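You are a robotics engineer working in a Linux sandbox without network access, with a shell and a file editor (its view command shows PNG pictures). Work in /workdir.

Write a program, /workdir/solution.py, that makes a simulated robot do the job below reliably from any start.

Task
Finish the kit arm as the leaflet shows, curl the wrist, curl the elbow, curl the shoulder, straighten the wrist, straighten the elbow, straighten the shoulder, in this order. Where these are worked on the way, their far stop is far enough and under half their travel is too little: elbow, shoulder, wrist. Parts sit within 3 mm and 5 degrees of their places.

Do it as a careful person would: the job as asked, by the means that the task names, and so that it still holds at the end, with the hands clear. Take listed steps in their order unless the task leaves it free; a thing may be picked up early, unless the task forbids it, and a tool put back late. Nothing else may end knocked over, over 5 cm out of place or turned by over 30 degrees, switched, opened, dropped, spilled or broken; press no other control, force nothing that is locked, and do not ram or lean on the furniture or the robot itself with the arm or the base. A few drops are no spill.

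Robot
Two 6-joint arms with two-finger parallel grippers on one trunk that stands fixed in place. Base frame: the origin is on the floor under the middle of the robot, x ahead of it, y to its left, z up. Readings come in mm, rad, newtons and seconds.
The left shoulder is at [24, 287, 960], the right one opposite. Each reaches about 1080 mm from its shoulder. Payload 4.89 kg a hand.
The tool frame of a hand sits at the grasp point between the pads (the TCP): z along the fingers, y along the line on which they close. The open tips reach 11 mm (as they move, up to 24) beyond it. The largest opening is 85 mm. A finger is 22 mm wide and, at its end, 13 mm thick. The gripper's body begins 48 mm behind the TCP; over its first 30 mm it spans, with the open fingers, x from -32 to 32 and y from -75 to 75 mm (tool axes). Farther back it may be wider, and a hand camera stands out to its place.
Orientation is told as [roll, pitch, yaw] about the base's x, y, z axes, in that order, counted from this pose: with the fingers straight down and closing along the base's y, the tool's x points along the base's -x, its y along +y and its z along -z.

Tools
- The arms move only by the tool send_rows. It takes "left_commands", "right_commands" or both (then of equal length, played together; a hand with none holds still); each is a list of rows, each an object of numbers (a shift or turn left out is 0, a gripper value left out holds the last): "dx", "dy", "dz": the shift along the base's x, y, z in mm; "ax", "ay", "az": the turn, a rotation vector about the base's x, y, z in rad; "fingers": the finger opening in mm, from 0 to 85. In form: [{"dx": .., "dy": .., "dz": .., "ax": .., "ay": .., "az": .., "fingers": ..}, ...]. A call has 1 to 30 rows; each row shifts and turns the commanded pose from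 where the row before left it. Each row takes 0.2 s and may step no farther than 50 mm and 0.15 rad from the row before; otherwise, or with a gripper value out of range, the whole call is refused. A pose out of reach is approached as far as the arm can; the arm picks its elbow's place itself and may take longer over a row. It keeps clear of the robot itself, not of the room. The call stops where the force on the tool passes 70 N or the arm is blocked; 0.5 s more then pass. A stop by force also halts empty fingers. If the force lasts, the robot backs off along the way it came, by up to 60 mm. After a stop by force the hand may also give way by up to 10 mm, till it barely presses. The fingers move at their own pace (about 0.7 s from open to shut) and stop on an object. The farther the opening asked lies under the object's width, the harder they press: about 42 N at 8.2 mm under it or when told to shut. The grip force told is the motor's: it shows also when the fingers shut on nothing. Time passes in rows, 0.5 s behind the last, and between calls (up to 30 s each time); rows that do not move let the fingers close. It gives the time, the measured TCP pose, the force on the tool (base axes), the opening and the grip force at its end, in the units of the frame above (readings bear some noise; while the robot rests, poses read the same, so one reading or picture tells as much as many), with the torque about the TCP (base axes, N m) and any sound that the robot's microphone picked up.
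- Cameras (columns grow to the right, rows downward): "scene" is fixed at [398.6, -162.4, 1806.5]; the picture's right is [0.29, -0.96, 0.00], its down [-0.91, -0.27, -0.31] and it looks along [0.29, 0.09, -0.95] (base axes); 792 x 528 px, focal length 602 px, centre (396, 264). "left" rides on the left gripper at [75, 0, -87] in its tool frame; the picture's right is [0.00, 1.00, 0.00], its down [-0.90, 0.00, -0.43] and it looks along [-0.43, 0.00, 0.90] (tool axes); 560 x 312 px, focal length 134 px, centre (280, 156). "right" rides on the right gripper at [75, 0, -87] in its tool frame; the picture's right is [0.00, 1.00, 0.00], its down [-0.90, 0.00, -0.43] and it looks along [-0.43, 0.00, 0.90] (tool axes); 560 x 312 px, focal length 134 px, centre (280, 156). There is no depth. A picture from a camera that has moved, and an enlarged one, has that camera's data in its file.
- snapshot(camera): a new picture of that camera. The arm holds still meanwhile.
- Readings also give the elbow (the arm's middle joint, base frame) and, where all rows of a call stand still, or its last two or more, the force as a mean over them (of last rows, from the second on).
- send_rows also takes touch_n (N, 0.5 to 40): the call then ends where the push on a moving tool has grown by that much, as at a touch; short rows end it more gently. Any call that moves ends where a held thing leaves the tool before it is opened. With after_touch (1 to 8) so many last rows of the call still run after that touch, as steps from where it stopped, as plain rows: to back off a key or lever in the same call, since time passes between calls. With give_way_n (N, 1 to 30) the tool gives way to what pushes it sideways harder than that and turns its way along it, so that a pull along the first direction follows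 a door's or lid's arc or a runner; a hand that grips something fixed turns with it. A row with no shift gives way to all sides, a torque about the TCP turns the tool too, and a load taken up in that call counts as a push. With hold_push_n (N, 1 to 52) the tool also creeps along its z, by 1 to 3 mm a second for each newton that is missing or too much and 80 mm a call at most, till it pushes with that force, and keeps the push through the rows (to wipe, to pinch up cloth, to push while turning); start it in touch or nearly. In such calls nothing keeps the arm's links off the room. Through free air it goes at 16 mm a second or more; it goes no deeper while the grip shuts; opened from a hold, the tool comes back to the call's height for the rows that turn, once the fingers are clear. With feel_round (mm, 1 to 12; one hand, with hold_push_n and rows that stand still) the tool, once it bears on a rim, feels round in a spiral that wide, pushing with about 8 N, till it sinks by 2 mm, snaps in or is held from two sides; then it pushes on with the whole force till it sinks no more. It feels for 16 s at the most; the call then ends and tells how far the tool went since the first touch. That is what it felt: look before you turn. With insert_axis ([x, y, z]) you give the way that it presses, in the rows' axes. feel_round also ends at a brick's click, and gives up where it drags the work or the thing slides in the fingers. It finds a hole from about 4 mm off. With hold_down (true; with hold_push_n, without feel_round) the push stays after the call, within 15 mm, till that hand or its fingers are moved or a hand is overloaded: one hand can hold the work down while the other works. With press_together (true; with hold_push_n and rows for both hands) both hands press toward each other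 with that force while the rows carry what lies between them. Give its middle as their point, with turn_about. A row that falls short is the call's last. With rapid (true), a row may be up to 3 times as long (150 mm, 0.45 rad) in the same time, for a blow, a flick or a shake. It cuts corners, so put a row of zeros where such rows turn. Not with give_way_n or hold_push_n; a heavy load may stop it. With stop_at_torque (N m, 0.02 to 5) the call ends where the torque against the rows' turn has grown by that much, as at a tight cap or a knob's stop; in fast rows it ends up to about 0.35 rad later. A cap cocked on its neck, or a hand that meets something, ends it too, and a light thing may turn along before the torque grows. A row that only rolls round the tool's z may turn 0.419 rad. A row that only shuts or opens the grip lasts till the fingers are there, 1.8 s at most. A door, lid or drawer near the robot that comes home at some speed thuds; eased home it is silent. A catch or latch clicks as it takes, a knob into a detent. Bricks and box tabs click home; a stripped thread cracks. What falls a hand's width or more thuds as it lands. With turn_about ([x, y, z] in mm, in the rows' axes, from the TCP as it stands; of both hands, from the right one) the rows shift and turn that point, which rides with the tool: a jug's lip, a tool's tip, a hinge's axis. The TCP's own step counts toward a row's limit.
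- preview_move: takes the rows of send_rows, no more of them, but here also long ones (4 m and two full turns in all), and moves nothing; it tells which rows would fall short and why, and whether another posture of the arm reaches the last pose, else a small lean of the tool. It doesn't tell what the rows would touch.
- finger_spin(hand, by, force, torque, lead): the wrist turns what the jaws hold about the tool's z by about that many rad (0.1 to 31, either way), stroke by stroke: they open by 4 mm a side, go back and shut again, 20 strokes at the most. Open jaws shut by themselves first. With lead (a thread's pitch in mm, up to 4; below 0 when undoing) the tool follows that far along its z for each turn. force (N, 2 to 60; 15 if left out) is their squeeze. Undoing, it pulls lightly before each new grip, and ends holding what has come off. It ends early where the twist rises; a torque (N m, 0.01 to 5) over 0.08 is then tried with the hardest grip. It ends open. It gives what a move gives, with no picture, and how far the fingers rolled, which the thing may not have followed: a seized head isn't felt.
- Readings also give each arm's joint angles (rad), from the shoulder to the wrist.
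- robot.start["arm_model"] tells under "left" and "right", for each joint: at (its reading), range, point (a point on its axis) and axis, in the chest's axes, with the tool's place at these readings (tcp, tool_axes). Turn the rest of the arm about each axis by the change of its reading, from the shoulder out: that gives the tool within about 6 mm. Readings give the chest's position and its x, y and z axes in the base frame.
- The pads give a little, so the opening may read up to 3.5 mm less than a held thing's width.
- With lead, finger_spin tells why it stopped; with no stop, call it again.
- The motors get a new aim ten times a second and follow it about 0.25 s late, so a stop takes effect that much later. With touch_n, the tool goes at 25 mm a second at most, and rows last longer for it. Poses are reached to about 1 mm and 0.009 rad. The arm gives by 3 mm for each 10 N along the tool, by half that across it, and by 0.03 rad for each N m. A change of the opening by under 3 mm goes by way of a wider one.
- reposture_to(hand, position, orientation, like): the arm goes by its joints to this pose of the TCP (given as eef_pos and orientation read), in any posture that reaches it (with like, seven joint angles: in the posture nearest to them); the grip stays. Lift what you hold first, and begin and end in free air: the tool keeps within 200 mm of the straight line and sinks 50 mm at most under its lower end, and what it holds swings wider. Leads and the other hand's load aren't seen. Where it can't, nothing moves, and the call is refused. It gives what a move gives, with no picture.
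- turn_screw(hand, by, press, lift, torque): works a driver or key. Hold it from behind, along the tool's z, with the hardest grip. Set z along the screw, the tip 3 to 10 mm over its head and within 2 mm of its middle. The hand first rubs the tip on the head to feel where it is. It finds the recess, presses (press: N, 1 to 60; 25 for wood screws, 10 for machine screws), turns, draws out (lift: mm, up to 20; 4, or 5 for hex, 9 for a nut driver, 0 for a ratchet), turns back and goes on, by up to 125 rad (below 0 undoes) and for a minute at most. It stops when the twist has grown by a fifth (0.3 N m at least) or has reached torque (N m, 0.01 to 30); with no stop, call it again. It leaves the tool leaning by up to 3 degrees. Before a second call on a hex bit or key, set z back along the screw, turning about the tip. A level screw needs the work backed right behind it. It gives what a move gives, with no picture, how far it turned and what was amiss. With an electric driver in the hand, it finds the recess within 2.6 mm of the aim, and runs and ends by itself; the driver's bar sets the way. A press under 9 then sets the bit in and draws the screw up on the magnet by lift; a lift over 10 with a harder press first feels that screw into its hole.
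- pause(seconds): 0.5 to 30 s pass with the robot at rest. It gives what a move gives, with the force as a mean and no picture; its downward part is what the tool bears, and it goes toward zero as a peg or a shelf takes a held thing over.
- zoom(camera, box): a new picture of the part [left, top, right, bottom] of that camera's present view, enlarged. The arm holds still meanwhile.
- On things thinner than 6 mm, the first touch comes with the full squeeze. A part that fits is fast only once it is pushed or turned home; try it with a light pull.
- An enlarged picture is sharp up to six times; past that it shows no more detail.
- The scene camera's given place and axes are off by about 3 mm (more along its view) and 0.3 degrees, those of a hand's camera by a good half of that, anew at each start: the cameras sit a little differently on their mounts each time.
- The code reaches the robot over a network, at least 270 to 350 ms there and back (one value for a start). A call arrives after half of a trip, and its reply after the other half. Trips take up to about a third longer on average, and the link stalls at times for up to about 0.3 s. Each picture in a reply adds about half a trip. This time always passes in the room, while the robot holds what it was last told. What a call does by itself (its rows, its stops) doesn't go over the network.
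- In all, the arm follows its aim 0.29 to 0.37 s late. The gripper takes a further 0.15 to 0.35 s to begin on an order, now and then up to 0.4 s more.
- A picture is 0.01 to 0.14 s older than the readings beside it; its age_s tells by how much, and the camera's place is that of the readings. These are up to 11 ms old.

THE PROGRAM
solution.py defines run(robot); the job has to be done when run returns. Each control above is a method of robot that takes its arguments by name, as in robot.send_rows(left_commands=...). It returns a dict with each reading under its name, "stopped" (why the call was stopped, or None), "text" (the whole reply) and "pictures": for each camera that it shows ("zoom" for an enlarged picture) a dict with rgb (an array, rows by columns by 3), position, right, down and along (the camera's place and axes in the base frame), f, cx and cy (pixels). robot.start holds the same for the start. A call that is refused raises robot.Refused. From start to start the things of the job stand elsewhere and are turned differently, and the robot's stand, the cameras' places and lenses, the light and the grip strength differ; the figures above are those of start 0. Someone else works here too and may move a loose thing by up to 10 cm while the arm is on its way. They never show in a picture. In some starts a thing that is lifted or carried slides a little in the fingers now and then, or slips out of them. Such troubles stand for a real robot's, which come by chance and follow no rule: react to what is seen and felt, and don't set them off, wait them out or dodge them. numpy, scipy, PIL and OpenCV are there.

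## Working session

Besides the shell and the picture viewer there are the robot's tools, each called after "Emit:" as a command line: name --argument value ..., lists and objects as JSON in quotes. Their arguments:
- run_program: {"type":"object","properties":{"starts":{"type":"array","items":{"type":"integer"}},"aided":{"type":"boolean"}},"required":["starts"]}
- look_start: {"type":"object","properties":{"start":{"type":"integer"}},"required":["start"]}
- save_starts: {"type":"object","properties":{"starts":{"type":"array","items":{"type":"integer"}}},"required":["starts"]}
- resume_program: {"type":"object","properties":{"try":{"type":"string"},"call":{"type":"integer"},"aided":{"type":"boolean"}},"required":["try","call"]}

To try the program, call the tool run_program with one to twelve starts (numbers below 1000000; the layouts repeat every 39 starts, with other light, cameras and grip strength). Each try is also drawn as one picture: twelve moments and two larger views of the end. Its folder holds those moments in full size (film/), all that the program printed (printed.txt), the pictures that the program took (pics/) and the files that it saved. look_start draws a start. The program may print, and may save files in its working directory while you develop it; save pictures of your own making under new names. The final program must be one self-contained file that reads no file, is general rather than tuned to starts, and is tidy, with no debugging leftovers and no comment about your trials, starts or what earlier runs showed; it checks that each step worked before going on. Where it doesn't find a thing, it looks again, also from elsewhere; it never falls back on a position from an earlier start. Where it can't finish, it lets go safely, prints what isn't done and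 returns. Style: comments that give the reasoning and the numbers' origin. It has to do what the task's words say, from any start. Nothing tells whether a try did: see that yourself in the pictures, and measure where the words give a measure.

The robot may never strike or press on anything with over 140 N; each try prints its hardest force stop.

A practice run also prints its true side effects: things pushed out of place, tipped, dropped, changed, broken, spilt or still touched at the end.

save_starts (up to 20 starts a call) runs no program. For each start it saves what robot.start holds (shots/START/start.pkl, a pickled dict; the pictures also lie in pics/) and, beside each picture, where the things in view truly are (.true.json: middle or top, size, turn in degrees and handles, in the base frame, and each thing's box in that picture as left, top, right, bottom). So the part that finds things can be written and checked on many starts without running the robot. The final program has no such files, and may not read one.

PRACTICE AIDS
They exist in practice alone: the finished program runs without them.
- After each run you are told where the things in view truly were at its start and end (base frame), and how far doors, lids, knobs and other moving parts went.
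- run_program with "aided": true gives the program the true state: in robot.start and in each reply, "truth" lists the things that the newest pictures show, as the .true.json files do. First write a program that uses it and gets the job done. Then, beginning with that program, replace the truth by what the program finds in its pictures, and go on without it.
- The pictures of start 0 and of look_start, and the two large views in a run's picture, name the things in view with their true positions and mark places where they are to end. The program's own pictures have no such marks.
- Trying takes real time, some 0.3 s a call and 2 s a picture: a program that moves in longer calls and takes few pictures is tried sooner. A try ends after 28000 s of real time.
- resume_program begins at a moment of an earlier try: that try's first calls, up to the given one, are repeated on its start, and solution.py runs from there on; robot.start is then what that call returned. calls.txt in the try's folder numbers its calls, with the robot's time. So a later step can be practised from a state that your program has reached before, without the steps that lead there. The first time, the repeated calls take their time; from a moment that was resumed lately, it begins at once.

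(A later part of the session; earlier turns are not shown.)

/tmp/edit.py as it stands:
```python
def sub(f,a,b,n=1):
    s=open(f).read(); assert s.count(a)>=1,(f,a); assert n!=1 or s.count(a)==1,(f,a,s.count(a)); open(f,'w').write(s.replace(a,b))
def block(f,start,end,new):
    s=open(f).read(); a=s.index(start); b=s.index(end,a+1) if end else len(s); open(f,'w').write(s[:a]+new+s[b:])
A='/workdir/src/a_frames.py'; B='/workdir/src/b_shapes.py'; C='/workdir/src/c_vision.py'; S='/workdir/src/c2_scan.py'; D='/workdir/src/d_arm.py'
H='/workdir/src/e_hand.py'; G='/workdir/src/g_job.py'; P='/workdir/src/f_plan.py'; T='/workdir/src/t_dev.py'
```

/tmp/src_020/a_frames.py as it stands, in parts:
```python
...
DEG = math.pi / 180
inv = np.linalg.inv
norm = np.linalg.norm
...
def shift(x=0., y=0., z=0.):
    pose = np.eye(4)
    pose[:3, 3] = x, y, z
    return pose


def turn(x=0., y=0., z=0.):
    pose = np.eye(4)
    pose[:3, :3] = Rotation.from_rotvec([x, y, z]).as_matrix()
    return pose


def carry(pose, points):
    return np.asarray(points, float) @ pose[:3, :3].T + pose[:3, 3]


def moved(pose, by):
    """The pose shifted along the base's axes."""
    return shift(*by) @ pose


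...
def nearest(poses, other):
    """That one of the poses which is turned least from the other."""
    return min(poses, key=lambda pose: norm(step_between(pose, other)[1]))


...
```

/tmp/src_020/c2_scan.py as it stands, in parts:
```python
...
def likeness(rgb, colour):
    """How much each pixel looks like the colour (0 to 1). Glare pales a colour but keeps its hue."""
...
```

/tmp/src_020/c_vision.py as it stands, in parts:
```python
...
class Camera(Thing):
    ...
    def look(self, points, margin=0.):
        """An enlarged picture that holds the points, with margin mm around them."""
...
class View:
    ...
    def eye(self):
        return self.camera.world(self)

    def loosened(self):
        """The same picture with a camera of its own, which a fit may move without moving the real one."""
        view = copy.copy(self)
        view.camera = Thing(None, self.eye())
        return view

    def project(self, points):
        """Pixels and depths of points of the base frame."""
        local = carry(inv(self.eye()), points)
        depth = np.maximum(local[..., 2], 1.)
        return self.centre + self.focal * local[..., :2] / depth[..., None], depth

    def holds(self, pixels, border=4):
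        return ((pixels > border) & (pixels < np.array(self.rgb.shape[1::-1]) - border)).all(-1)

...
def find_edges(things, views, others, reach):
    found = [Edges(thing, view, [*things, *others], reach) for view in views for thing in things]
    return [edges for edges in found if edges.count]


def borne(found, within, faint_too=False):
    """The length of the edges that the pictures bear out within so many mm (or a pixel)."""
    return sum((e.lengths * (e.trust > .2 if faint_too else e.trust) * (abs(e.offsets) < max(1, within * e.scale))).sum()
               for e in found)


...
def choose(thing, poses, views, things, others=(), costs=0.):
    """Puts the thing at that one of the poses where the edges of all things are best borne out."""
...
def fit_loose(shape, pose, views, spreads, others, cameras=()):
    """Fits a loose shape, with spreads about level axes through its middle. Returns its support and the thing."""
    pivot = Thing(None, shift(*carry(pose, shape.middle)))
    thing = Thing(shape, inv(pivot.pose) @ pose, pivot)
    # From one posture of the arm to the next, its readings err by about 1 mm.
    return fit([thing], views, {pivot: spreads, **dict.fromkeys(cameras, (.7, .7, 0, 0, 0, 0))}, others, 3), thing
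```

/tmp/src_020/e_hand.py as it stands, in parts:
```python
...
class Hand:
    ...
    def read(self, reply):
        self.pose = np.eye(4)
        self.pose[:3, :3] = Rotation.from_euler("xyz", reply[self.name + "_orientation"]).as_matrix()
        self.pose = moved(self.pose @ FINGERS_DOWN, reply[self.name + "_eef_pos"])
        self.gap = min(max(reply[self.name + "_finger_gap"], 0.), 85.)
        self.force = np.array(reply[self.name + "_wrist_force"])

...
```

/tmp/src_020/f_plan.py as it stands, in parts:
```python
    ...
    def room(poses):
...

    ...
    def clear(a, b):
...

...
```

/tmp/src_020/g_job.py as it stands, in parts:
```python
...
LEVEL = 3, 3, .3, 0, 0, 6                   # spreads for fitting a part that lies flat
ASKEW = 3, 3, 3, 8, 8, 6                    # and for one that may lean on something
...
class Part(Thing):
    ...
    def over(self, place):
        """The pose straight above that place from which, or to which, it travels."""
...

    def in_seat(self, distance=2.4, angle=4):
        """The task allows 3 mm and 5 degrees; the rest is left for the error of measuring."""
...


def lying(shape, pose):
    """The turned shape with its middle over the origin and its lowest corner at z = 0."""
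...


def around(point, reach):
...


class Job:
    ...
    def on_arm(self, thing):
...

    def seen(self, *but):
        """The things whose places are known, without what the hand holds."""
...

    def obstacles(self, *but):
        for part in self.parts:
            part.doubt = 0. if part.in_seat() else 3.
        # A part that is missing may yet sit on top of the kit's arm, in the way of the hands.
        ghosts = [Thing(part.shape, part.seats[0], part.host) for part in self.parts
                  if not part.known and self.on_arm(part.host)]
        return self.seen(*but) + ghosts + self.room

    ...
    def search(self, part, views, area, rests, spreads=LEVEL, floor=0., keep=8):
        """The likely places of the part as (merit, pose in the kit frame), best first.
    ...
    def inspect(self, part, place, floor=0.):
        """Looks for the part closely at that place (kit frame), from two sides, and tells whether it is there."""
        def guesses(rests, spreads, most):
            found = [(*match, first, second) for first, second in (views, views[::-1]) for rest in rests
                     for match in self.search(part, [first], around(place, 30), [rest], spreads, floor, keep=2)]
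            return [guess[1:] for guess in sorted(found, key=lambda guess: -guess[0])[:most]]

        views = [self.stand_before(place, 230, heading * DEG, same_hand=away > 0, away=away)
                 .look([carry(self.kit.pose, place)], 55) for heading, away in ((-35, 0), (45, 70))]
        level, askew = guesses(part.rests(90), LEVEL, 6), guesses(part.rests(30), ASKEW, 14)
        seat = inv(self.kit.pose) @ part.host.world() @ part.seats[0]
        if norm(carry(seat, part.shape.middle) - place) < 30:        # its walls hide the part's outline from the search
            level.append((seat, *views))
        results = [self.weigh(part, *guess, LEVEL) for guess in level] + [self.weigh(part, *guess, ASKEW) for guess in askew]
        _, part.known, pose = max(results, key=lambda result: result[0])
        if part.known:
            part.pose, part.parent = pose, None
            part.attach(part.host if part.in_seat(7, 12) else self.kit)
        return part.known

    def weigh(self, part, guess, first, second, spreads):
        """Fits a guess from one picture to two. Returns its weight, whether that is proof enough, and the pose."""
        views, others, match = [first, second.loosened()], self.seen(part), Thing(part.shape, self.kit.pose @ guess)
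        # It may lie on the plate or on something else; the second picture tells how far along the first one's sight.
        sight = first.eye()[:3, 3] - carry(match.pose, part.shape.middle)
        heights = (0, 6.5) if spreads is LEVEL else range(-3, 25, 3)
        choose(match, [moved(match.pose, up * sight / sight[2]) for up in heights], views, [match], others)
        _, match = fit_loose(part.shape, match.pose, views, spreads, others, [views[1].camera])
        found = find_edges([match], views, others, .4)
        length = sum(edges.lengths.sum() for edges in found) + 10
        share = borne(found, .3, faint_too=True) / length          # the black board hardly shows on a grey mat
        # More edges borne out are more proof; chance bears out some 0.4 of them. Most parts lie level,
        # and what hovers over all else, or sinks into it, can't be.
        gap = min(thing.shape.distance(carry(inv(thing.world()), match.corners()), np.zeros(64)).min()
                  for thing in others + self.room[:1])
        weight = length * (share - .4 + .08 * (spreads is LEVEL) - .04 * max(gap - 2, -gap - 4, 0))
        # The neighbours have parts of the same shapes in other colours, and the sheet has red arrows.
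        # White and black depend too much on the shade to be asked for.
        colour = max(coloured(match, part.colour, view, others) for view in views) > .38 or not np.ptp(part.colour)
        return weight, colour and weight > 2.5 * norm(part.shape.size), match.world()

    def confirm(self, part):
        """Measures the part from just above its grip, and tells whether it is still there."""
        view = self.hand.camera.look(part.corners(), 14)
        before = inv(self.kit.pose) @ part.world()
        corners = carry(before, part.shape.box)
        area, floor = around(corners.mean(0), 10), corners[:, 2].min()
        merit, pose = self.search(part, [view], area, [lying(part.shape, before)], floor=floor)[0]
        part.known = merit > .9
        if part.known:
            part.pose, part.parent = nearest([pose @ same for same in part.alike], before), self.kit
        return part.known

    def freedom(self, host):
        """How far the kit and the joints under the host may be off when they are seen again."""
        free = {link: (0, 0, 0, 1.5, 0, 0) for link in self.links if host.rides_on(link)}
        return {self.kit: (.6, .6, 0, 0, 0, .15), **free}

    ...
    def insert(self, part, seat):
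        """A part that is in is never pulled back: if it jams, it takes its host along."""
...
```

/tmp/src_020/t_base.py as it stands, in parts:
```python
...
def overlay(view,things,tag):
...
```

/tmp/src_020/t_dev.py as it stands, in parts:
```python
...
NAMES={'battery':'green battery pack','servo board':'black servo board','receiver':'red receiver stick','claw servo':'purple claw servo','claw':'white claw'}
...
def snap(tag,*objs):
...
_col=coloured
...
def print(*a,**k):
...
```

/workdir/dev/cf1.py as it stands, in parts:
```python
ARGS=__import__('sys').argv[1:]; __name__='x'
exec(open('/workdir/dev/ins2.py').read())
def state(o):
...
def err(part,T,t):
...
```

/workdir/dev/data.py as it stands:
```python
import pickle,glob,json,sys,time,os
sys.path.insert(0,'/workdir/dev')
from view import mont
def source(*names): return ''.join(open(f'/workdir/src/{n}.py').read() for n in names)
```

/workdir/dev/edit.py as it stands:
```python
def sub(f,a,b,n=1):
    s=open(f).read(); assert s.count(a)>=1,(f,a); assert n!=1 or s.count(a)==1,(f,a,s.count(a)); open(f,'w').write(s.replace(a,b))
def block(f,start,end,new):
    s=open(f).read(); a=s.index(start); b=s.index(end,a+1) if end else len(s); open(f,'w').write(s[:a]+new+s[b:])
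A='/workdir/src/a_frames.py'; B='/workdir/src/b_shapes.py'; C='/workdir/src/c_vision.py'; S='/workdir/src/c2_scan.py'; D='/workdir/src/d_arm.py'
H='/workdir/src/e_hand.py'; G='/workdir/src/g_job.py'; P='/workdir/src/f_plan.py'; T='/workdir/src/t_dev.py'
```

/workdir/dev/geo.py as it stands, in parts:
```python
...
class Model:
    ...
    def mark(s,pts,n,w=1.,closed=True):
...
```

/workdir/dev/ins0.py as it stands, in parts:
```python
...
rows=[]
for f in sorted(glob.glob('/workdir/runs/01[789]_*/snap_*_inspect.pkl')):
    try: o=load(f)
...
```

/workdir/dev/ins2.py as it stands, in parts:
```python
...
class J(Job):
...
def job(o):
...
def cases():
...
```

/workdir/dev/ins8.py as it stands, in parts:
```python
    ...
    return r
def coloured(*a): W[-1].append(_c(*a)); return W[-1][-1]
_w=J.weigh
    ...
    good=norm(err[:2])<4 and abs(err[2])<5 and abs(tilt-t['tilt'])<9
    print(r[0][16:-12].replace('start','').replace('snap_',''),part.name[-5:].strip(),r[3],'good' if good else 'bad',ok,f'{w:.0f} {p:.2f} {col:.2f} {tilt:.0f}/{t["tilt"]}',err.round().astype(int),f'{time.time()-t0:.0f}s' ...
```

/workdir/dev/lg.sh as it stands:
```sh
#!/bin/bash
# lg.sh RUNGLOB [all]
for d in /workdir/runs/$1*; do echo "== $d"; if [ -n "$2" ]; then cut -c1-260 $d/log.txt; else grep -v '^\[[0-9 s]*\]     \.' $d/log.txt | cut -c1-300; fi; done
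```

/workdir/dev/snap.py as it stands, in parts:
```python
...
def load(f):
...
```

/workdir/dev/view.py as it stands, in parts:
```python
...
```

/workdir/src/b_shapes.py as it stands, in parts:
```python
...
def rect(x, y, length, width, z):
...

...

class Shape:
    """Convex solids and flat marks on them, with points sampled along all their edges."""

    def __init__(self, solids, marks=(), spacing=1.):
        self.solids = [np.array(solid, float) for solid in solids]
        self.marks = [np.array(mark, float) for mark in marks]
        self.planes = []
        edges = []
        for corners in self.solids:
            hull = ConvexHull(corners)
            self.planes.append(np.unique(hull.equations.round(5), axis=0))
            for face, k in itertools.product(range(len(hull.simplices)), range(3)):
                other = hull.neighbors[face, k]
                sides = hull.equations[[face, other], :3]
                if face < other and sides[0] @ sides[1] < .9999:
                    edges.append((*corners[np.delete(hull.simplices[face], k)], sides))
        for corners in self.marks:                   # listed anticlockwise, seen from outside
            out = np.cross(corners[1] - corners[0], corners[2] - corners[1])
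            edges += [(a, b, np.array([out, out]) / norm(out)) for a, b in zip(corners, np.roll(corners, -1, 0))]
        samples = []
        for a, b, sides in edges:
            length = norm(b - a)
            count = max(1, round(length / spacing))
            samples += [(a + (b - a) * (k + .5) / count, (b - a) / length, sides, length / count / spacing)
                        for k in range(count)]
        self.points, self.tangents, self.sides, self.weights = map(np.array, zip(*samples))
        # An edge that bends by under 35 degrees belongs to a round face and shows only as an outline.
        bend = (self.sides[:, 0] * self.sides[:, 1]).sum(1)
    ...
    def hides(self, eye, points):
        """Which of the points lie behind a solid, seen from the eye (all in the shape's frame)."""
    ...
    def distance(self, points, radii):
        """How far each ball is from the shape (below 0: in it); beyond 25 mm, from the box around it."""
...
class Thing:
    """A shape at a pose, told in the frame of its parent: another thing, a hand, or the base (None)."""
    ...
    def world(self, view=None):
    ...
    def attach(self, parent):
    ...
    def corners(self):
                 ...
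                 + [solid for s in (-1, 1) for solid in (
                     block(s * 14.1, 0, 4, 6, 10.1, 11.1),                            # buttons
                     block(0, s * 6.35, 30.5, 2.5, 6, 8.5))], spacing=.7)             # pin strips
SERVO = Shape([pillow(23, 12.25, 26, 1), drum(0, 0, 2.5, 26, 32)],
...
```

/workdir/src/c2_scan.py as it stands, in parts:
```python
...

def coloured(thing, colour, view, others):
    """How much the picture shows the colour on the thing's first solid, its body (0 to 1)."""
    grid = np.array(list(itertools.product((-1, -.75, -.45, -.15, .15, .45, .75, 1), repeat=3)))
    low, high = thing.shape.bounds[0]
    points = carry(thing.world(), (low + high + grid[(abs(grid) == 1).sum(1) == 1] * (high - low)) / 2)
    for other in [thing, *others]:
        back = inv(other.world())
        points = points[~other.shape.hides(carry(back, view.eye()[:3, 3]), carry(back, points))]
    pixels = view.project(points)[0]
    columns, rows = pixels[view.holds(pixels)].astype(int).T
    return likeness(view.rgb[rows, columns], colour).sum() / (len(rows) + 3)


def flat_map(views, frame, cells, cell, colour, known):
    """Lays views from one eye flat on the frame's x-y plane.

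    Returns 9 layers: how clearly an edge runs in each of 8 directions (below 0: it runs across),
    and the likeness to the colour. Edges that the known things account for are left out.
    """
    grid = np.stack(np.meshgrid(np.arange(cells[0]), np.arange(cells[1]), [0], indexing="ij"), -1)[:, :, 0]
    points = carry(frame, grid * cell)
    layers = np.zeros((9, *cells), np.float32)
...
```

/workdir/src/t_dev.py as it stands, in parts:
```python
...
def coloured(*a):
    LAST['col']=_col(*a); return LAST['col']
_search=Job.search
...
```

```bash
cd /workdir; grep -h 'confirm receiver\|check_seat receiver' runs/020_start44/log.txt | cut -c1-140 | head -3; cat > /tmp/a.py <<'EOF'
exec(open('/workdir/dev/snap.py').read())
ims=[]
for d in ('020_start44','020_start80'):
  for f in sorted(glob.glob(f'/workdir/runs/{d}/snap_*_confirm.pkl')):
    o=load(f)
    if o[7][0].name=='receiver':
        v=o[0][-1]; p=v.project(o[7][0].corners())[0]; (a,b),(c,e)=(p.min(0)-8).astype(int).clip(0),(p.max(0)+8).astype(int)
        ims.append(cv2.resize(v.rgb[b:e,a:c],(300,420),interpolation=cv2.INTER_CUBIC)); break
cv2.imwrite('/tmp/v.png',np.hstack(ims)[...,::-1])
EOF
python /tmp/a.py
```

```text
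[65 172s] confirm receiver ->  True err [ 0.6  0.1 -1. ] yaw 0.0 tilt 0/0 share 0.10 ov21-21 cpu 1
[86 212s] check_seat receiver left ->  True at 0.0 0.0 0.0 | 0.0 0.0 0.0 err [-0.7 -0.3 -1.1] yaw 0.2 tilt 0/0 ev 0.71 share 0.74 ov23-23 cp
[135 328s] check_seat receiver left ->  True at 0.0 0.0 0.0 | 0.0 0.0 0.0 err [-0.2 -0.1 -1.1] yaw 0.1 tilt 0/0 ev 0.67 share 0.76 ov33-33 c
```

View /tmp/v.png

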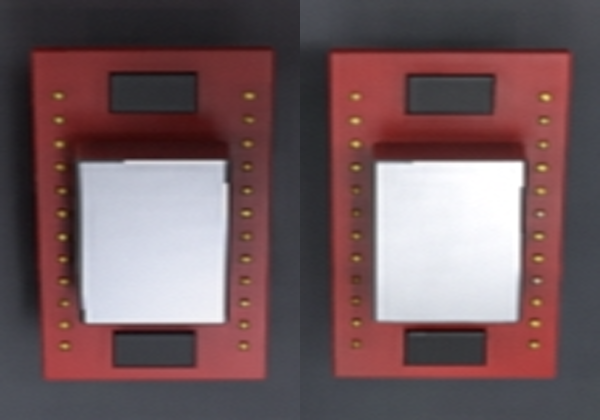

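```bash
cd /workdir; cat > /tmp/e1.py <<'EOF'
import sys; sys.path.insert(0,'/workdir/dev')
from edit import *
sub(B,'''                     block(s * 14.1, 0, 4, 6, 10.1, 11.1),                            # buttons
                     block(0, s * 6.35, 30.5, 2.5, 6, 8.5))], spacing=.7)             # pin strips''',
'''                     block(s * 14.1, 0, 4, 6, 10.1, 11.1),                            # chips
                     block(0, s * 6.35, 30.5, 2.5, 6, 8.5))],                         # pin strips
                 [rect(0, 0, 17.7, 9.9, 15.1)], spacing=.7)                           # bright lid''')
block(S,'def coloured','def flat_map','''def coloured(thing, colour, view, others):
    """How much the picture shows the colour on the thing's body (its first solid), and on its marks; 0 to 1 each."""
    def share(points):
        points = carry(thing.world(), np.reshape(points, (-1, 3)))
        for other in [thing, *others]:
            back = inv(other.world())
            points = points[~other.shape.hides(carry(back, view.eye()[:3, 3]), carry(back, points))]
        pixels = view.project(points)[0]
        columns, rows = pixels[view.holds(pixels)].astype(int).T
        return likeness(view.rgb[rows, columns], colour).sum() / (len(rows) + 3)

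    grid = np.array(list(itertools.product((-1, -.75, -.45, -.15, .15, .45, .75, 1), repeat=3)))
    low, high = thing.shape.bounds[0]
    return (share((low + high + grid[(abs(grid) == 1).sum(1) == 1] * (high - low)) / 2),
            share([mark + (mark.mean(0) - mark) * inward for mark in thing.shape.marks for inward in (.4, .55, .7, .85)]))


''')
block(G,'        if norm(carry(seat, part.shape.middle) - place) < 30:','    def freedom','''        if norm(carry(seat, part.shape.middle) - place) < 30:        # its walls hide the part's outline from the search
            level.append((seat, *views))
            askew += [(seat @ shift(z=abs(lean) / 5) @ turn(*axis * lean * DEG), *views)      # caught on a rim
                      for axis in np.eye(2) for lean in (-18, -9, 9, 18)]
        results = [self.weigh(part, *guess, LEVEL) for guess in level] + [self.weigh(part, *guess, ASKEW) for guess in askew]
        weight, pose = max(results, key=lambda result: result[0])
        part.known = weight > 2.5 * norm(part.shape.size)
        if part.known:
            part.pose, part.parent = pose, None
            part.attach(part.host if part.in_seat(7, 12) else self.kit)
        return part.known

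    def weigh(self, part, guess, first, second, spreads):
        """Fits a guess from one picture to two. Returns its weight, in mm of edges beyond chance, and the pose."""
        views, others, match = [first, second.loosened()], self.seen(part), Thing(part.shape, self.kit.pose @ guess)
        # It may lie on the plate or on something else; the second picture tells how far along the first one's sight.
        sight = first.eye()[:3, 3] - carry(match.pose, part.shape.middle)
        heights = (0, 6.5) if spreads is LEVEL else range(-3, 25, 3)
        choose(match, [moved(match.pose, up * sight / sight[2]) for up in heights], views, [match], others)
        _, match = fit_loose(part.shape, match.pose, views, spreads, others, [views[1].camera])
        share, length = self.proof(part, match, views)
        # Chance bears out some 0.4 of the edges. Most parts lie level, and what hovers over all else,
        # or sinks into it, can't be.
        gap = min(thing.shape.distance(carry(inv(thing.world()), match.corners()), np.zeros(64)).min()
                  for thing in others + self.room[:1])
        return length * (share - .4 + .08 * (spreads is LEVEL) - .04 * max(gap - 2, -gap - 4, 0)), match.world()

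    def proof(self, part, match, views):
        """The share of the match's edges that the pictures bear out (none in the wrong colours), and their length."""
        others = self.seen(part)
        found = find_edges([match], views, others, .4)
        length = sum(edges.lengths.sum() for edges in found) + 10
        # The neighbours have parts of the same shapes in other colours, the sheet has red arrows, and only its
        # white marks tell a part from itself turned over. Black and white depend too much on the shade.
        body, marks = np.transpose([coloured(match, part.colour, view, others) for view in views])
        if np.ptp(part.colour) and (body.max() < .38 or marks.mean() > .35):
            return 0., length
        return borne(found, .3, faint_too=True) / length, length     # the black board hardly shows on a grey mat

    def confirm(self, part):
        """Measures the part from just above its grip, and tells whether it is still there."""
        views, before = [self.hand.camera.look(part.corners(), 14)], inv(self.kit.pose) @ part.world()
        corners = carry(before, part.shape.box)
        area, floor = around(corners.mean(0), 10), corners[:, 2].min()
        _, found = self.search(part, views, area, [lying(part.shape, before)], floor=floor)[0]
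        matches = [fit_loose(part.shape, self.kit.pose @ pose, views, LEVEL, self.seen(part))[1] for pose in (before, found)]
        shares = [self.proof(part, match, views)[0] for match in matches]
        part.known = max(shares) > .45
        if part.known:                               # from low down, the search may turn it end for end
            pose = inv(self.kit.pose) @ matches[int(shares[1] > shares[0] + .1)].world()
            part.pose, part.parent = nearest([pose @ same for same in part.alike], before), self.kit
        return part.known

''')
sub(G,'''                  if not part.known and self.on_arm(part.host)]''','''                  if not part.known and self.on_arm(part.host) and part.host not in but]''')
sub(G,'''        for part in self.parts:
            if not part.known:                       # one picture may mislead''','''        for part in reversed(self.parts):
            if not part.known:                       # one picture may mislead''')
sub(T,"LAST['col']=_col(*a); return LAST['col']","r=_col(*a); LAST['col']=r[0]; return r")
EOF
python /tmp/e1.py
cat > dev/cf2.py <<'EOF'
ARGS=__import__('sys').argv[1:]; __name__='x'
exec(open('/workdir/dev/cf1.py').read().split('rows=[]')[0].split('\n',1)[1])
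class R: pass
W=[]; _p=J.proof; _c=coloured
def coloured(*a): W.append(_c(*a)); return W[-1]
def proof(s,*a):
    r=_p(s,*a); W[-1]=(r[0],*W[-1]); return r
J.proof=proof
rows=[]
for f in sorted(glob.glob('/workdir/runs/0[12][0789]_*/snap_*_confirm.pkl'))[int(ARGS[0])::2]:
    try: o=load(f)
    except Exception as e: continue
    part=o[7][0]; t=o[8].get(NAMES[part.name])
    if not t: continue
    was,wasT=part.known,part.world(); j=state(o); part.known=True; view=o[0][-1]; T0=part.world(); W.clear()
    j.hand.camera.look=lambda *a:view
    ok=j.confirm(part)
    rows.append(dict(f=f[14:-12],name=part.name,was=was,ewas=err(part,wasT,t),e0=err(part,T0,t),ok=ok,e=err(part,part.world(),t),W=list(W)))
pickle.dump(rows,open(f'/tmp/cf{ARGS[0]}.pkl','wb'))
EOF
export OMP_NUM_THREADS=1 OPENBLAS_NUM_THREADS=1; (time python dev/cf2.py 0) 2>&1 | tail -4 & python dev/cf2.py 1; wait
cat > dev/cf3.py <<'EOF'
import pickle,numpy as np
np.set_printoptions(suppress=True,linewidth=200)
R=pickle.load(open('/tmp/cf0.pkl','rb'))+pickle.load(open('/tmp/cf1.pkl','rb'))
good=lambda e:e[0]<3.6 and abs(e[1])<4 and abs(e[2])<9
for n in sorted({r['name'] for r in R}):
    G=[r for r in R if r['name']==n]; P=[r for r in G if good(r['e0'])]
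    print(n,len(G),'marks of true',np.percentile([r['W'][0][2] for r in P],[50,90,100]).round(2),'low shares',np.sort([max(w[0] for w in r['W']) for r in P])[:5].round(2))
    for r in G:
        if r['f'][2:5] in('7_1','9_4') and r['e0'][0]>200: continue
        if (r['ok'] and not good(r['e'])) or (not r['ok'] and (good(r['e0']) or max(w[0] for w in r['W'])>.3)): print('  ',r['f'][2:].replace('start','').replace('snap_',''),int(r['was']),int(r['ok']),np.round(r['e0']).astype(int),np.round(r['e']).astype(int),np.round(r['W'],2).ravel())
EOF
python dev/cf3.py
```

```text
real	3m7.235s
user	3m0.655s
sys	0m5.259s
battery 60 marks of true [0.   0.04 0.08] low shares [0.81 0.81 0.84 0.85 0.86]
   9_52/076 0 0 [  1  12 -48] [  1  12 -48] [0.   0.37 0.77 0.32 0.45 0.  ]
   7_15/192 1 1 [ 6  0 10] [ 8  0 10] [0.51 0.64 0.11 0.5  0.64 0.11]
claw 50 marks of true [0. 0. 0.] low shares [0.52 0.7  0.7  0.7  0.72]
claw servo 95 marks of true [0.53 0.76 0.84] low shares [0. 0. 0. 0. 0.]
   7_10/129 1 0 [ 1 -1  0] [ 1 -1  0] [0.   0.81 0.57 0.   0.8  0.57]
   7_11/126 1 0 [2 0 0] [2 0 0] [0.   0.92 0.52 0.   0.92 0.52]
   7_15/425 1 0 [ 3 -2  0] [ 3 -2  0] [0.   0.95 0.76 0.   0.95 0.84]
   7_4/124 1 0 [2 0 0] [2 0 0] [0.   0.9  0.53 0.   0.88 0.5 ]
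   7_7/174 1 0 [ 1 -1  0] [ 1 -1  0] [0.   0.91 0.46 0.   0.91 0.46]
   8_0/118 1 0 [ 1 -1  0] [ 1 -1  0] [0.   0.94 0.8  0.   0.94 0.76]
   8_15/100 1 0 [2 0 0] [2 0 0] [0.   0.95 0.77 0.   0.94 0.77]
   8_18/088 1 0 [ 2 -2  0] [ 2 -2  0] [0.   0.68 0.48 0.   0.68 0.48]
   8_7/092 1 0 [ 1 -1  0] [ 1 -1  0] [0.   0.97 0.8  0.   0.97 0.76]
   9_47/142 1 0 [ 1 -1  0] [ 1 -1  0] [0.   0.83 0.69 0.   0.8  0.64]
   9_48/720 1 0 [2 0 0] [2 0 0] [0.   0.92 0.71 0.   0.92 0.71]
   9_50/239 1 0 [ 1 -1  0] [ 1 -1  0] [0.   0.94 0.67 0.   0.94 0.67]
   9_50/304 1 0 [ 0 -2  0] [ 0 -2  0] [0.   0.85 0.44 0.   0.85 0.4 ]
   9_53/140 1 0 [ 1 -1  0] [ 1 -1  0] [0.   0.96 0.7  0.   0.96 0.71]
   0_52/202 1 0 [ 0 -1  0] [ 0 -1  0] [0.   0.96 0.77 0.   0.96 0.77]
   0_52/485 1 0 [ 0 -1  0] [ 0 -1  0] [0.   0.82 0.67 0.   0.82 0.67]
   0_53/199 1 1 [ 1 -1  0] [7 0 0] [0.   0.87 0.52 0.91 0.82 0.  ]
   0_53/254 1 1 [1 0 0] [8 1 0] [0.   0.9  0.36 0.93 0.84 0.  ]
   0_53/258 1 1 [1 0 0] [7 0 0] [0.   0.89 0.42 0.94 0.84 0.  ]
   0_53/266 1 1 [1 0 0] [7 1 0] [0.   0.89 0.56 0.93 0.84 0.  ]
   0_53/270 1 1 [1 0 0] [8 0 0] [0.   0.89 0.43 0.94 0.84 0.  ]
   0_53/278 1 0 [0 0 0] [0 0 0] [0.   0.86 0.36 0.   0.86 0.36]
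   0_80/106 1 0 [0 0 0] [0 0 0] [0.   0.95 0.77 0.   0.95 0.77]
   0_85/157 1 0 [1 0 0] [1 0 0] [0.   0.93 0.66 0.   0.93 0.66]
   0_86/271 1 0 [0 0 0] [0 0 0] [0.   0.95 0.6  0.   0.95 0.6 ]
   0_88/416 1 0 [ 2 -2  0] [ 2 -2  0] [0.   0.94 0.74 0.   0.94 0.71]
   0_90/102 1 0 [ 1 -1  0] [ 1 -1  0] [0.   0.74 0.45 0.   0.74 0.45]
   7_1/120 1 0 [1 0 0] [1 0 0] [0.   0.95 0.72 0.   0.95 0.72]
   7_15/427 1 0 [ 3 -2  0] [ 3 -2  0] [0.   0.96 0.68 0.   0.96 0.68]
   7_4/126 1 0 [ 3 -1  0] [ 3 -1  0] [0.   0.96 0.7  0.   0.96 0.69]
   8_10/175 1 0 [ 1 -2  0] [ 1 -2  0] [0.   0.78 0.54 0.   0.78 0.54]
   8_12/153 1 0 [ 1 -1  0] [ 1 -1  0] [0.   0.79 0.48 0.   0.78 0.48]
   8_3/103 1 0 [ 1 -1  0] [ 1 -1  0] [0.   0.95 0.7  0.   0.95 0.7 ]
   8_4/132 1 0 [1 0 0] [1 0 0] [0.   0.88 0.5  0.   0.88 0.47]
   9_41/178 1 0 [ 0 -1  0] [ 0 -1  0] [0.   0.94 0.53 0.   0.94 0.48]
   9_45/372 1 0 [ 1 -1  0] [ 1 -1  0] [0.   0.96 0.75 0.   0.95 0.68]
   0_44/088 1 0 [1 0 0] [1 0 0] [0.   0.79 0.53 0.   0.78 0.53]
   0_52/248 1 0 [0 0 0] [0 0 0] [0.   0.96 0.76 0.   0.96 0.76]
   0_52/432 1 0 [ 1 -1  0] [ 1 -1  0] [0.   0.93 0.58 0.   0.93 0.58]
   0_52/500 1 0 [ 1 -2  0] [ 1 -2  0] [0.   0.84 0.45 0.   0.84 0.45]
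   0_53/146 1 0 [1 0 0] [1 0 0] [0.   0.93 0.54 0.   0.93 0.54]
   0_53/289 1 0 [1 0 0] [1 0 0] [0.   0.93 0.59 0.   0.93 0.59]
   0_81/242 1 0 [1 0 0] [1 0 0] [0.   0.92 0.55 0.   0.92 0.55]
   0_86/310 1 0 [0 0 0] [0 0 0] [0.   0.95 0.66 0.   0.95 0.66]
   0_88/470 1 0 [1 0 0] [1 0 0] [0.   0.75 0.37 0.   0.68 0.73]
   0_90/100 1 0 [ 2 -1  0] [ 2 -1  0] [0.   0.76 0.47 0.   0.76 0.47]
   0_90/155 1 0 [ 1 -1  0] [ 1 -1  0] [0.   0.83 0.58 0.   0.83 0.58]
   0_95/199 1 0 [1 0 0] [1 0 0] [0.   0.94 0.62 0.   0.94 0.62]
   0_97/192 1 0 [ 1 -1  0] [ 1 -1  0] [0.   0.78 0.61 0.   0.78 0.61]
receiver 78 marks of true [0.   0.   0.09] low shares [0.71 0.72 0.72 0.73 0.75]
   9_40/153 0 0 [  1   4 178] [  1   4 178] [0.43 0.64 0.   0.41 0.64 0.  ]
   9_55/363 0 0 [ 3  4 11] [ 3  4 11] [0.28 0.63 0.1  0.39 0.39 0.16]
   0_40/254 0 1 [  3   0 -22] [  2   0 -22] [0.62 0.66 0.   0.63 0.67 0.  ]
   0_40/252 1 1 [  0   0 -22] [  2   0 -22] [0.35 0.95 0.   0.46 0.67 0.  ]
   0_40/293 0 1 [ 1  3 27] [ 2  3 27] [0.54 0.62 0.   0.54 0.62 0.  ]
servo board 84 marks of true [0.   0.   0.84] low shares [0.66 0.67 0.67 0.68 0.69]
   7_0/058 1 1 [4 0 0] [4 0 0] [0.79 0.85 0.   0.79 0.85 0.  ]
   0_86/075 0 0 [120   6 180] [120   6 180] [0.29 0.01 0.   0.34 0.02 0.  ]
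   0_97/092 1 1 [1 0 0] [5 0 0] [0.51 0.87 0.84 0.93 0.83 0.  ]
   0_97/143 1 1 [5 0 0] [5 0 0] [0.15 0.96 0.84 0.9  0.89 0.  ]
   7_0/056 1 1 [2 0 0] [4 0 0] [0.81 0.89 0.   0.81 0.89 0.  ]
   0_40/075 0 0 [ 75  16 179] [ 75  16 179] [0.42 0.11 0.   0.43 0.28 0.  ]
   0_97/094 1 1 [5 0 0] [5 0 0] [0.93 0.83 0.   0.93 0.82 0.  ]
   0_97/145 1 1 [5 0 0] [5 0 0] [0.87 0.9  0.   0.88 0.9  0.  ]
```

```bash
cd /workdir; cat > dev/cf4.py <<'EOF'
ARGS=__import__('sys').argv[1:]; __name__='x'
exec(open('/workdir/dev/cf1.py').read().split('rows=[]')[0].split('\n',1)[1])
ims=[]
for a in ARGS:
    o=load(glob.glob(f'/workdir/runs/{a}_confirm.pkl')[0]); part=o[7][0]; j=state(o); part.known=True; view=o[0][-1]; j.hand.camera.look=lambda *a:view
    ims.append(overlay(view,[part],'prior '+a[4:],600)); j.confirm(part); ims.append(overlay(view,[part],f'new {part.known}',600))
while len(ims)%4: ims.append(ims[0]*0)
cv2.imwrite('/tmp/v.png',np.vstack([np.hstack(ims[k:k+4]) for k in range(0,len(ims),4)])[...,::-1])
EOF
python dev/cf4.py 020_start53/snap_199 020_start53/snap_254 020_start97/snap_092 020_start97/snap_143
```

```text
(no output)
```

View /tmp/v.png

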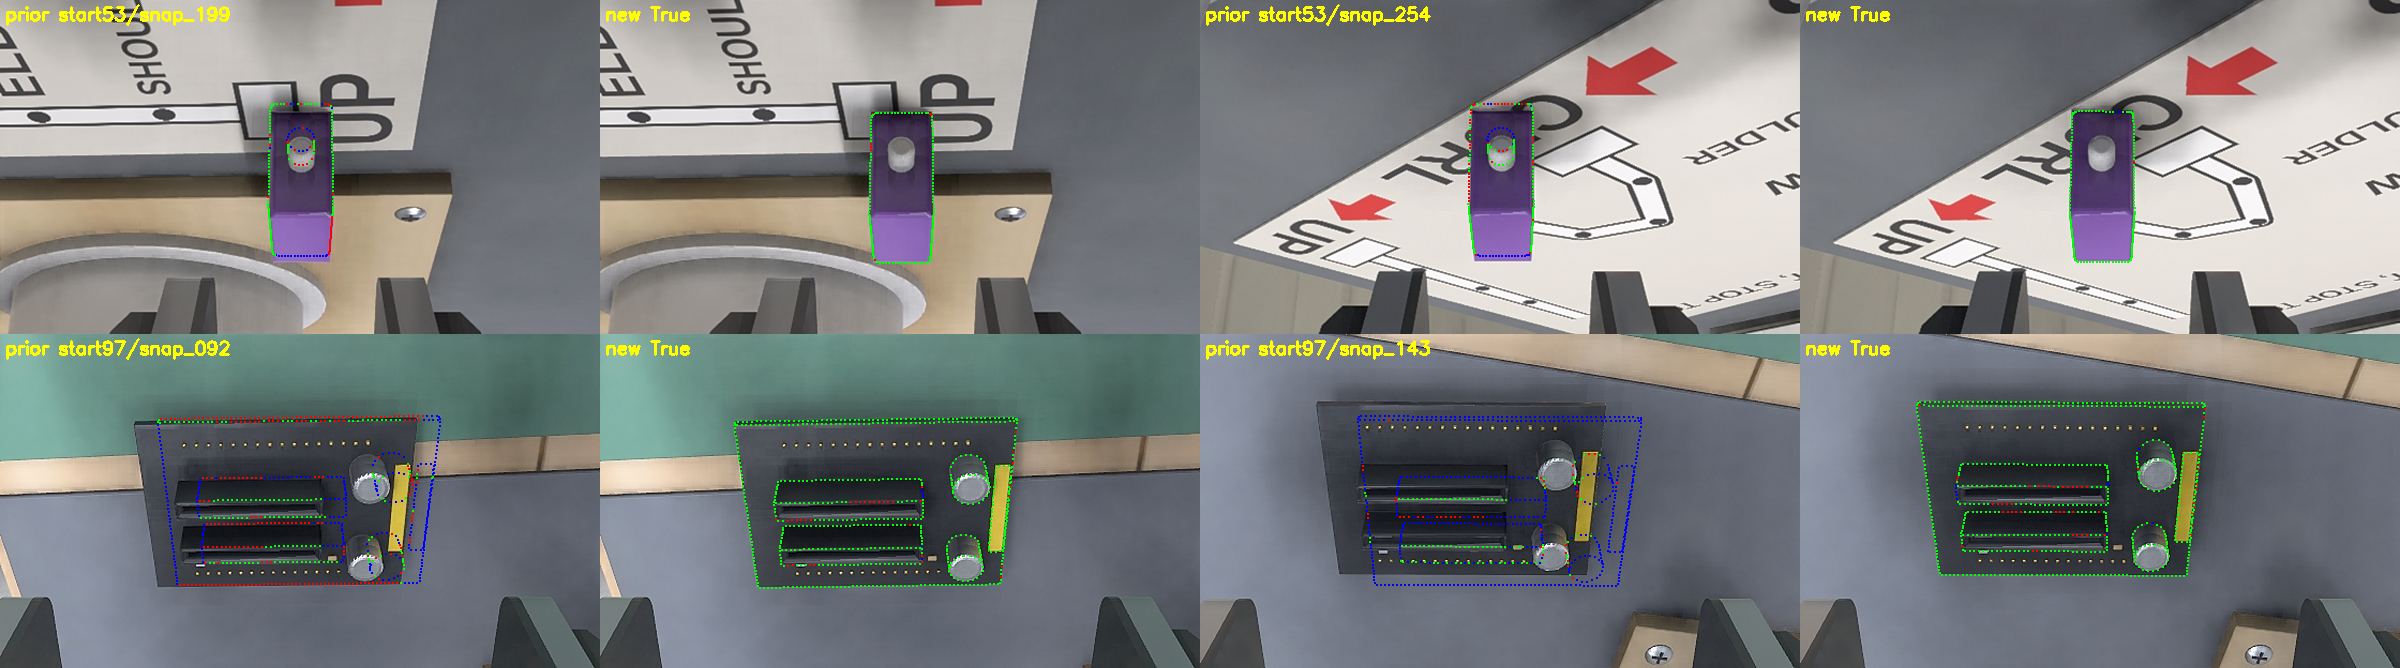

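```bash
cd /workdir; dev/lg.sh 020_start97 | grep -v 'search\|free_hand\|locate\|changed_areas' | cut -c1-220 | sed -n '5,7p;12,42p'
```

```text
[21 52s] survey ->  kit 557.8 -0.0 741.7 | -0.0 0.0 -0.0 true [558.0, 0.0, 827.0] cam [ 72.7  -1.8 -87. ] share 0.78 ov9-14 cpu 8
[21 52s] plan battery ->  left w37/49 t[0, 0] h9.0/0  cpu 1
[23 58s] confirm battery ->  True err [-0.4 -0.7  0.4] yaw -0.1 tilt 0/0 share 0.15 ov15-15 cpu 1
[57 133s] inspect battery ->  False err [95.7  6.5 61. ] yaw 22.8 tilt 0/0 col 0.00 share 0.12 ov24-25 cpu 14
[61 154s] inspect battery ->  True err [-0.   0.   0.5] yaw -0.1 tilt 0/0 col 0.71 share 0.53 ov26-27 cpu 16
[61 154s] plan battery ->  left w37/49 t[0, 0] h9.0/0  cpu 1
[63 173s] confirm battery ->  True err [0.3 0.4 0.7] yaw -0.2 tilt 0/0 share 0.16 ov28-28 cpu 1
[68 186s] pick_up battery ->  gap 36.8  cpu 0
[71 194s] measure_load battery ->  moved 0.7 0.0 -0.5 | -0.3 -0.5 -0.3 err [ 0.1 -0.3 -0.2] yaw -0.5 tilt 1/0 angles 0.0/0.0 0.0/0.0 0.0/0.0 kit 558.1 0.1 741.7 | -0.0 0.0 -0.0 share 0.79 ov29-29 cpu 1
[77 204s] lower_in battery ->  True at 0.2 0.5 2.9 | 0.2 0.2 -0.1 catches 0  cpu 0
[80 208s] check_seat battery left ->  True at -0.1 0.6 -0.5 | 0.3 -0.1 -0.3 err [0.5 0.2 0.2] yaw -0.3 tilt 0/0 ev 0.62 share 0.85 ov30-30 cpu 0
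[80 208s] plan servo board ->  right w60/72 t[10, 10] h5.0/0  cpu 0
[90 234s] survey ->  kit 558.4 0.1 741.6 | -0.0 -0.0 0.3 true [558.0, 0.0, 827.0] cam [ 73.7  -4.8 -87.1] share 0.79 ov31-36 cpu 8
[92 240s] confirm servo board ->  True err [-5.4  0.   0.1] yaw 0.0 tilt 0/0 share 0.12 ov37-37 cpu 1
[92 240s] plan servo board ->  right w60/72 t[10, 10] h7.0/-0  cpu 0
[94 243s] confirm servo board ->  True err [-5.3 -0.2  0.4] yaw 0.1 tilt 0/0 share 0.10 ov38-38 cpu 1
[100 258s] pick_up servo board ->  gap 60.0  cpu 0
[100 258s] TEST DROP servo board 1 15 [429. 210. 826.]
[102 262s] PRINT the right hand was stopped: test drop
[124 301s] inspect servo board ->  False err [16.3 -4.  64.5] yaw 17.2 tilt 1/0 col 0.31 share 0.17 ov45-46 cpu 21
[128 332s] inspect servo board ->  False err [16.3 -4.  64.5] yaw 17.2 tilt 1/0 col 0.17 share 0.13 ov47-48 cpu 20
[132 360s] inspect servo board ->  False err [16.3 -4.  64.5] yaw 17.2 tilt 1/0 col 0.53 share 0.09 ov49-50 cpu 20
[141 398s] inspect servo board ->  True err [ 3.9 -3.2 -0. ] yaw 0.7 tilt 0/0 col 0.96 share 0.23 ov51-52 cpu 21
[141 398s] plan servo board ->  right w60/72 t[10, 10] h5.0/0  cpu 0
[143 425s] confirm servo board ->  True err [-4.8 -1.1  0.4] yaw 0.7 tilt 0/0 share 0.10 ov53-53 cpu 1
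[143 425s] plan servo board ->  right w60/72 t[10, 10] h7.0/-0  cpu 0
[145 428s] confirm servo board ->  True err [-4.5 -1.   0.3] yaw 0.7 tilt 0/0 share 0.10 ov54-54 cpu 1
[150 442s] pick_up servo board ->  gap 60.2  cpu 0
[153 449s] measure_load servo board ->  moved -0.2 0.3 0.1 | -0.5 0.5 -0.4 err [ 0.4 -0.3 -0.4] yaw 0.1 tilt 1/1 angles 0.0/0.0 0.0/0.0 0.0/0.0 kit 558.7 1.3 741.6 | -0.0 -0.0 0.2 share 0.41 ov55-55 cpu 0
[161 462s] lower_in servo board ->  True at 0.6 0.5 -0.2 | 0.2 -0.0 -0.3 catches 1  cpu 0
[164 467s] check_seat servo board right ->  True at 0.0 0.0 0.0 | 0.0 0.0 0.0 err [0.3 1.6 0.1] yaw 0.2 tilt 0/1 ev 0.35 share 0.43 ov56-56 cpu 0
[164 467s] plan receiver ->  left w16/28 t[0, 0] h5.0/-0  cpu 1
[167 477s] confirm receiver ->  True err [ 0.4 -0.  -0.8] yaw 0.5 tilt 0/0 share 0.11 ov57-57 cpu 1
[174 492s] pick_up receiver ->  gap 16.1  cpu 0
```

```bash
cd /workdir; cat > /tmp/e1.py <<'EOF'
import sys; sys.path.insert(0,'/workdir/dev')
from edit import *
sub(S,'''    low, high = thing.shape.bounds[0]
    return (share((low + high + grid[(abs(grid) == 1).sum(1) == 1] * (high - low)) / 2),
            share([mark + (mark.mean(0) - mark) * inward for mark in thing.shape.marks for inward in (.4, .55, .7, .85)]))
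''','''    (low, high), eye = thing.shape.bounds[0], carry(inv(thing.world()), view.eye()[:3, 3])
    marks = [mark for mark in thing.shape.marks if outward(mark) @ eye > .5 * norm(eye)]      # not those seen edge on
    return (share((low + high + grid[(abs(grid) == 1).sum(1) == 1] * (high - low)) / 2),
            share([mark + (mark.mean(0) - mark) * inward for mark in marks for inward in (.4, .55, .7, .85)]))
''')
sub(B,'''        for corners in self.marks:                   # listed anticlockwise, seen from outside
            out = np.cross(corners[1] - corners[0], corners[2] - corners[1])
            edges += [(a, b, np.array([out, out]) / norm(out)) for a, b in zip(corners, np.roll(corners, -1, 0))]
''','''        for corners in self.marks:
            edges += [(a, b, np.array([outward(corners)] * 2)) for a, b in zip(corners, np.roll(corners, -1, 0))]
''')
sub(B,'''class Shape:''','''def outward(mark):
    """The way that a flat mark faces; its corners are listed anticlockwise."""
    out = np.cross(mark[1] - mark[0], mark[2] - mark[1])
    return out / norm(out)


class Shape:''')
sub(G,'shares[1] > shares[0] + .1','shares[1] > shares[0] + .2')
EOF
python /tmp/e1.py; export OMP_NUM_THREADS=1 OPENBLAS_NUM_THREADS=1; python dev/cf2.py 0 & python dev/cf2.py 1; wait; python dev/cf3.py | grep -v '0_97\|7_0/'
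```

```text
battery 60 marks of true [0.   0.04 0.08] low shares [0.81 0.81 0.84 0.85 0.86]
   9_52/076 0 0 [  1  12 -48] [  1  12 -48] [0.   0.37 0.77 0.32 0.45 0.  ]
   7_15/192 1 1 [ 6  0 10] [ 8  0 10] [0.51 0.64 0.11 0.5  0.64 0.11]
claw 50 marks of true [0. 0. 0.] low shares [0.52 0.7  0.7  0.7  0.72]
claw servo 95 marks of true [0.   0.   0.84] low shares [0.75 0.77 0.78 0.79 0.8 ]
   7_4/158 1 1 [ 3 -6  2] [ 3 -5  2] [0.64 0.96 0.   0.75 0.94 0.  ]
   0_52/387 1 1 [ 8 -1  0] [ 7 -1  0] [0.86 0.81 0.   0.87 0.81 0.  ]
   0_52/482 1 1 [8 0 0] [6 0 0] [0.77 0.88 0.   0.84 0.86 0.  ]
   0_53/201 1 1 [8 0 0] [7 0 0] [0.84 0.83 0.   0.84 0.83 0.  ]
   0_53/252 1 1 [8 0 0] [6 0 0] [0.74 0.82 0.   0.87 0.8  0.  ]
   0_53/256 1 1 [8 0 0] [7 0 0] [0.69 0.8  0.   0.87 0.79 0.  ]
   0_53/264 1 1 [8 0 0] [6 0 0] [0.73 0.81 0.   0.87 0.79 0.  ]
   0_53/268 1 1 [7 0 0] [6 0 0] [0.69 0.87 0.   0.87 0.87 0.  ]
   0_53/272 1 1 [8 0 0] [6 0 0] [0.68 0.87 0.   0.84 0.87 0.  ]
receiver 78 marks of true [0.   0.   0.09] low shares [0.71 0.72 0.72 0.73 0.75]
   9_40/153 0 0 [  1   4 178] [  1   4 178] [0.43 0.64 0.   0.41 0.64 0.  ]
   9_55/363 0 0 [ 3  4 11] [ 3  4 11] [0.28 0.63 0.1  0.39 0.39 0.16]
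   0_40/254 0 1 [  3   0 -22] [  2   0 -22] [0.62 0.66 0.   0.63 0.67 0.  ]
   0_40/252 1 1 [  0   0 -22] [  1   0 -22] [0.35 0.95 0.   0.46 0.67 0.  ]
   0_40/293 0 1 [ 1  3 27] [ 2  3 27] [0.54 0.62 0.   0.54 0.62 0.  ]
servo board 84 marks of true [0.   0.   0.84] low shares [0.66 0.67 0.67 0.68 0.69]
   0_86/075 0 0 [120   6 180] [120   6 180] [0.29 0.01 0.   0.34 0.02 0.  ]
   0_40/075 0 0 [ 75  16 179] [ 75  16 179] [0.42 0.11 0.   0.43 0.28 0.  ]
```

```bash
cd /workdir; sed -i 's/part.known = max(shares) > .45/part.known = max(shares) > .5/' src/g_job.py; sed -i "s#runs/01\[789\]_\*#runs/0[12][90]_*#" dev/ins0.py; python dev/ins0.py | head -1 | cut -c1-600
cat > dev/ins9.py <<'EOF'
ARGS=__import__('sys').argv[1:]; __name__='x'
exec(open('/workdir/dev/ins2.py').read())
class R: pass
_w=J.weigh; W=[]
def weigh(s,*a): W.append(_w(s,*a)); return W[-1]
J.weigh=weigh
C=cases(); C=[r for r in C if r[3]<40]+[r for r in C if r[3]>=40][::2]
if ARGS[1:]: C=[r for r in C if any(a in r[0] for a in ARGS[1:])]
for r in C[int(ARGS[0])::2]:
    o=load(r[0]); j=job(o); part=o[7][0]; part.known=False; t=o[8].get(NAMES[part.name]); it=iter(o[0]); cam=R(); cam.look=lambda *a:next(it)
    j.stand_before=lambda *a,**k:cam; W.clear(); t0=time.time()
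    ok=j.inspect(*o[7]); w,T=max(W,key=lambda x:x[0]); err=carry(T,part.shape.middle)-t['centre']; tilt=math.degrees(math.acos(np.clip(T[2,2],-1,1)))
    good=norm(err[:2])<5.5 and abs(err[2])<5 and abs(tilt-t['tilt'])<9
    print(r[0][16:-12].replace('start','').replace('snap_',''),part.name[-5:].strip(),r[3],'good' if good else 'bad',ok,f'{w/norm(part.shape.size):.1f} {tilt:.0f}/{t["tilt"]}',err.round().astype(int),f'{time.time()-t0:.0f}s',flush=True)
EOF
export OMP_NUM_THREADS=1 OPENBLAS_NUM_THREADS=1; (python dev/ins9.py 0 > /tmp/i90.txt 2>&1 & python dev/ins9.py 1 > /tmp/i91.txt 2>&1; wait); cat /tmp/i9[01].txt | awk '{print $4,$5}' | sort | uniq -c
```

```text
Counter({('claw servo', False, np.False_): 64, ('servo board', False, np.False_): 63, ('receiver', False, np.False_): 41, ('battery', False, np.False_): 41, ('claw', False, np.False_): 30, ('receiver', True, np.True_): 23, ('servo board', True, np.True_): 22, ('claw servo', True, np.True_): 18, ('servo board', True, np.False_): 16, ('battery', True, np.True_): 13, ('claw', True, np.True_): 9, ('battery', False, np.True_): 6, ('claw servo', True, np.False_): 5, ('servo board', False, np.True_): 2, ('receiver', True, np.False_): 1, ('receiver', False, np.True_): 1, ('claw', True, np.False_): 1, 
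Still running in the background as job /tmp/bash_jobs.1000/97277f6df1ef (pid 5563).
```

```bash
cat /tmp/i9[01].txt | awk '{print $4,$5,($3<40)}' | sort | uniq -c; cat /tmp/i9[01].txt | awk '($3<40 && !($4=="good" && $5=="True")) || ($3>=40 && $5=="True")' | sort; echo; cat /tmp/i9[01].txt | grep '0_97/\|0_40/' | awk '$3<40' | sort | tail -12;  cat /tmp/i9[01].txt | awk '$3>=40 && $5=="False"{print $6}' | sort -n | tail -5 | xargs; cat /tmp/i9[01].txt | awk '$4=="good"{print $6}' | sort -n | head -8 | xargs
```

```text
     81 bad False 0
      3 bad False 1
      1 bad True 0
     90 good True 1
0_40/073 board 85 bad True 2.8 179/0 [ 73 -18  16] 20s
0_88/069 ttery 7 bad False 1.7 124/158 [ 4 -1  5] 10s
0_88/326 board 37 bad False 0.6 158/29 [ 5 -1  2] 23s
9_41/274 claw 39 bad False 0.3 167/0 [-32 -44  -5] 23s

0_40/110 board 2 good True 8.6 0/0 [0 0 1] 18s
0_40/192 eiver 8 good True 6.4 148/150 [ 0 -1 -1] 12s
0_40/250 eiver 4 good True 9.3 155/153 [0 0 1] 19s
0_97/061 ttery 23 good True 5.9 0/0 [0 0 0] 13s
0_97/141 board 6 good True 7.0 0/0 [ 4 -3  0] 21s
0_97/237 servo 5 good True 3.5 15/15 [-1 -3  5] 14s
0_97/330 servo 5 good True 4.0 15/15 [-1 -3  4] 14s
1.3 1.5 1.6 1.7 2.1
2.6 2.8 2.9 3.4 3.5 3.5 3.6 3.7
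```

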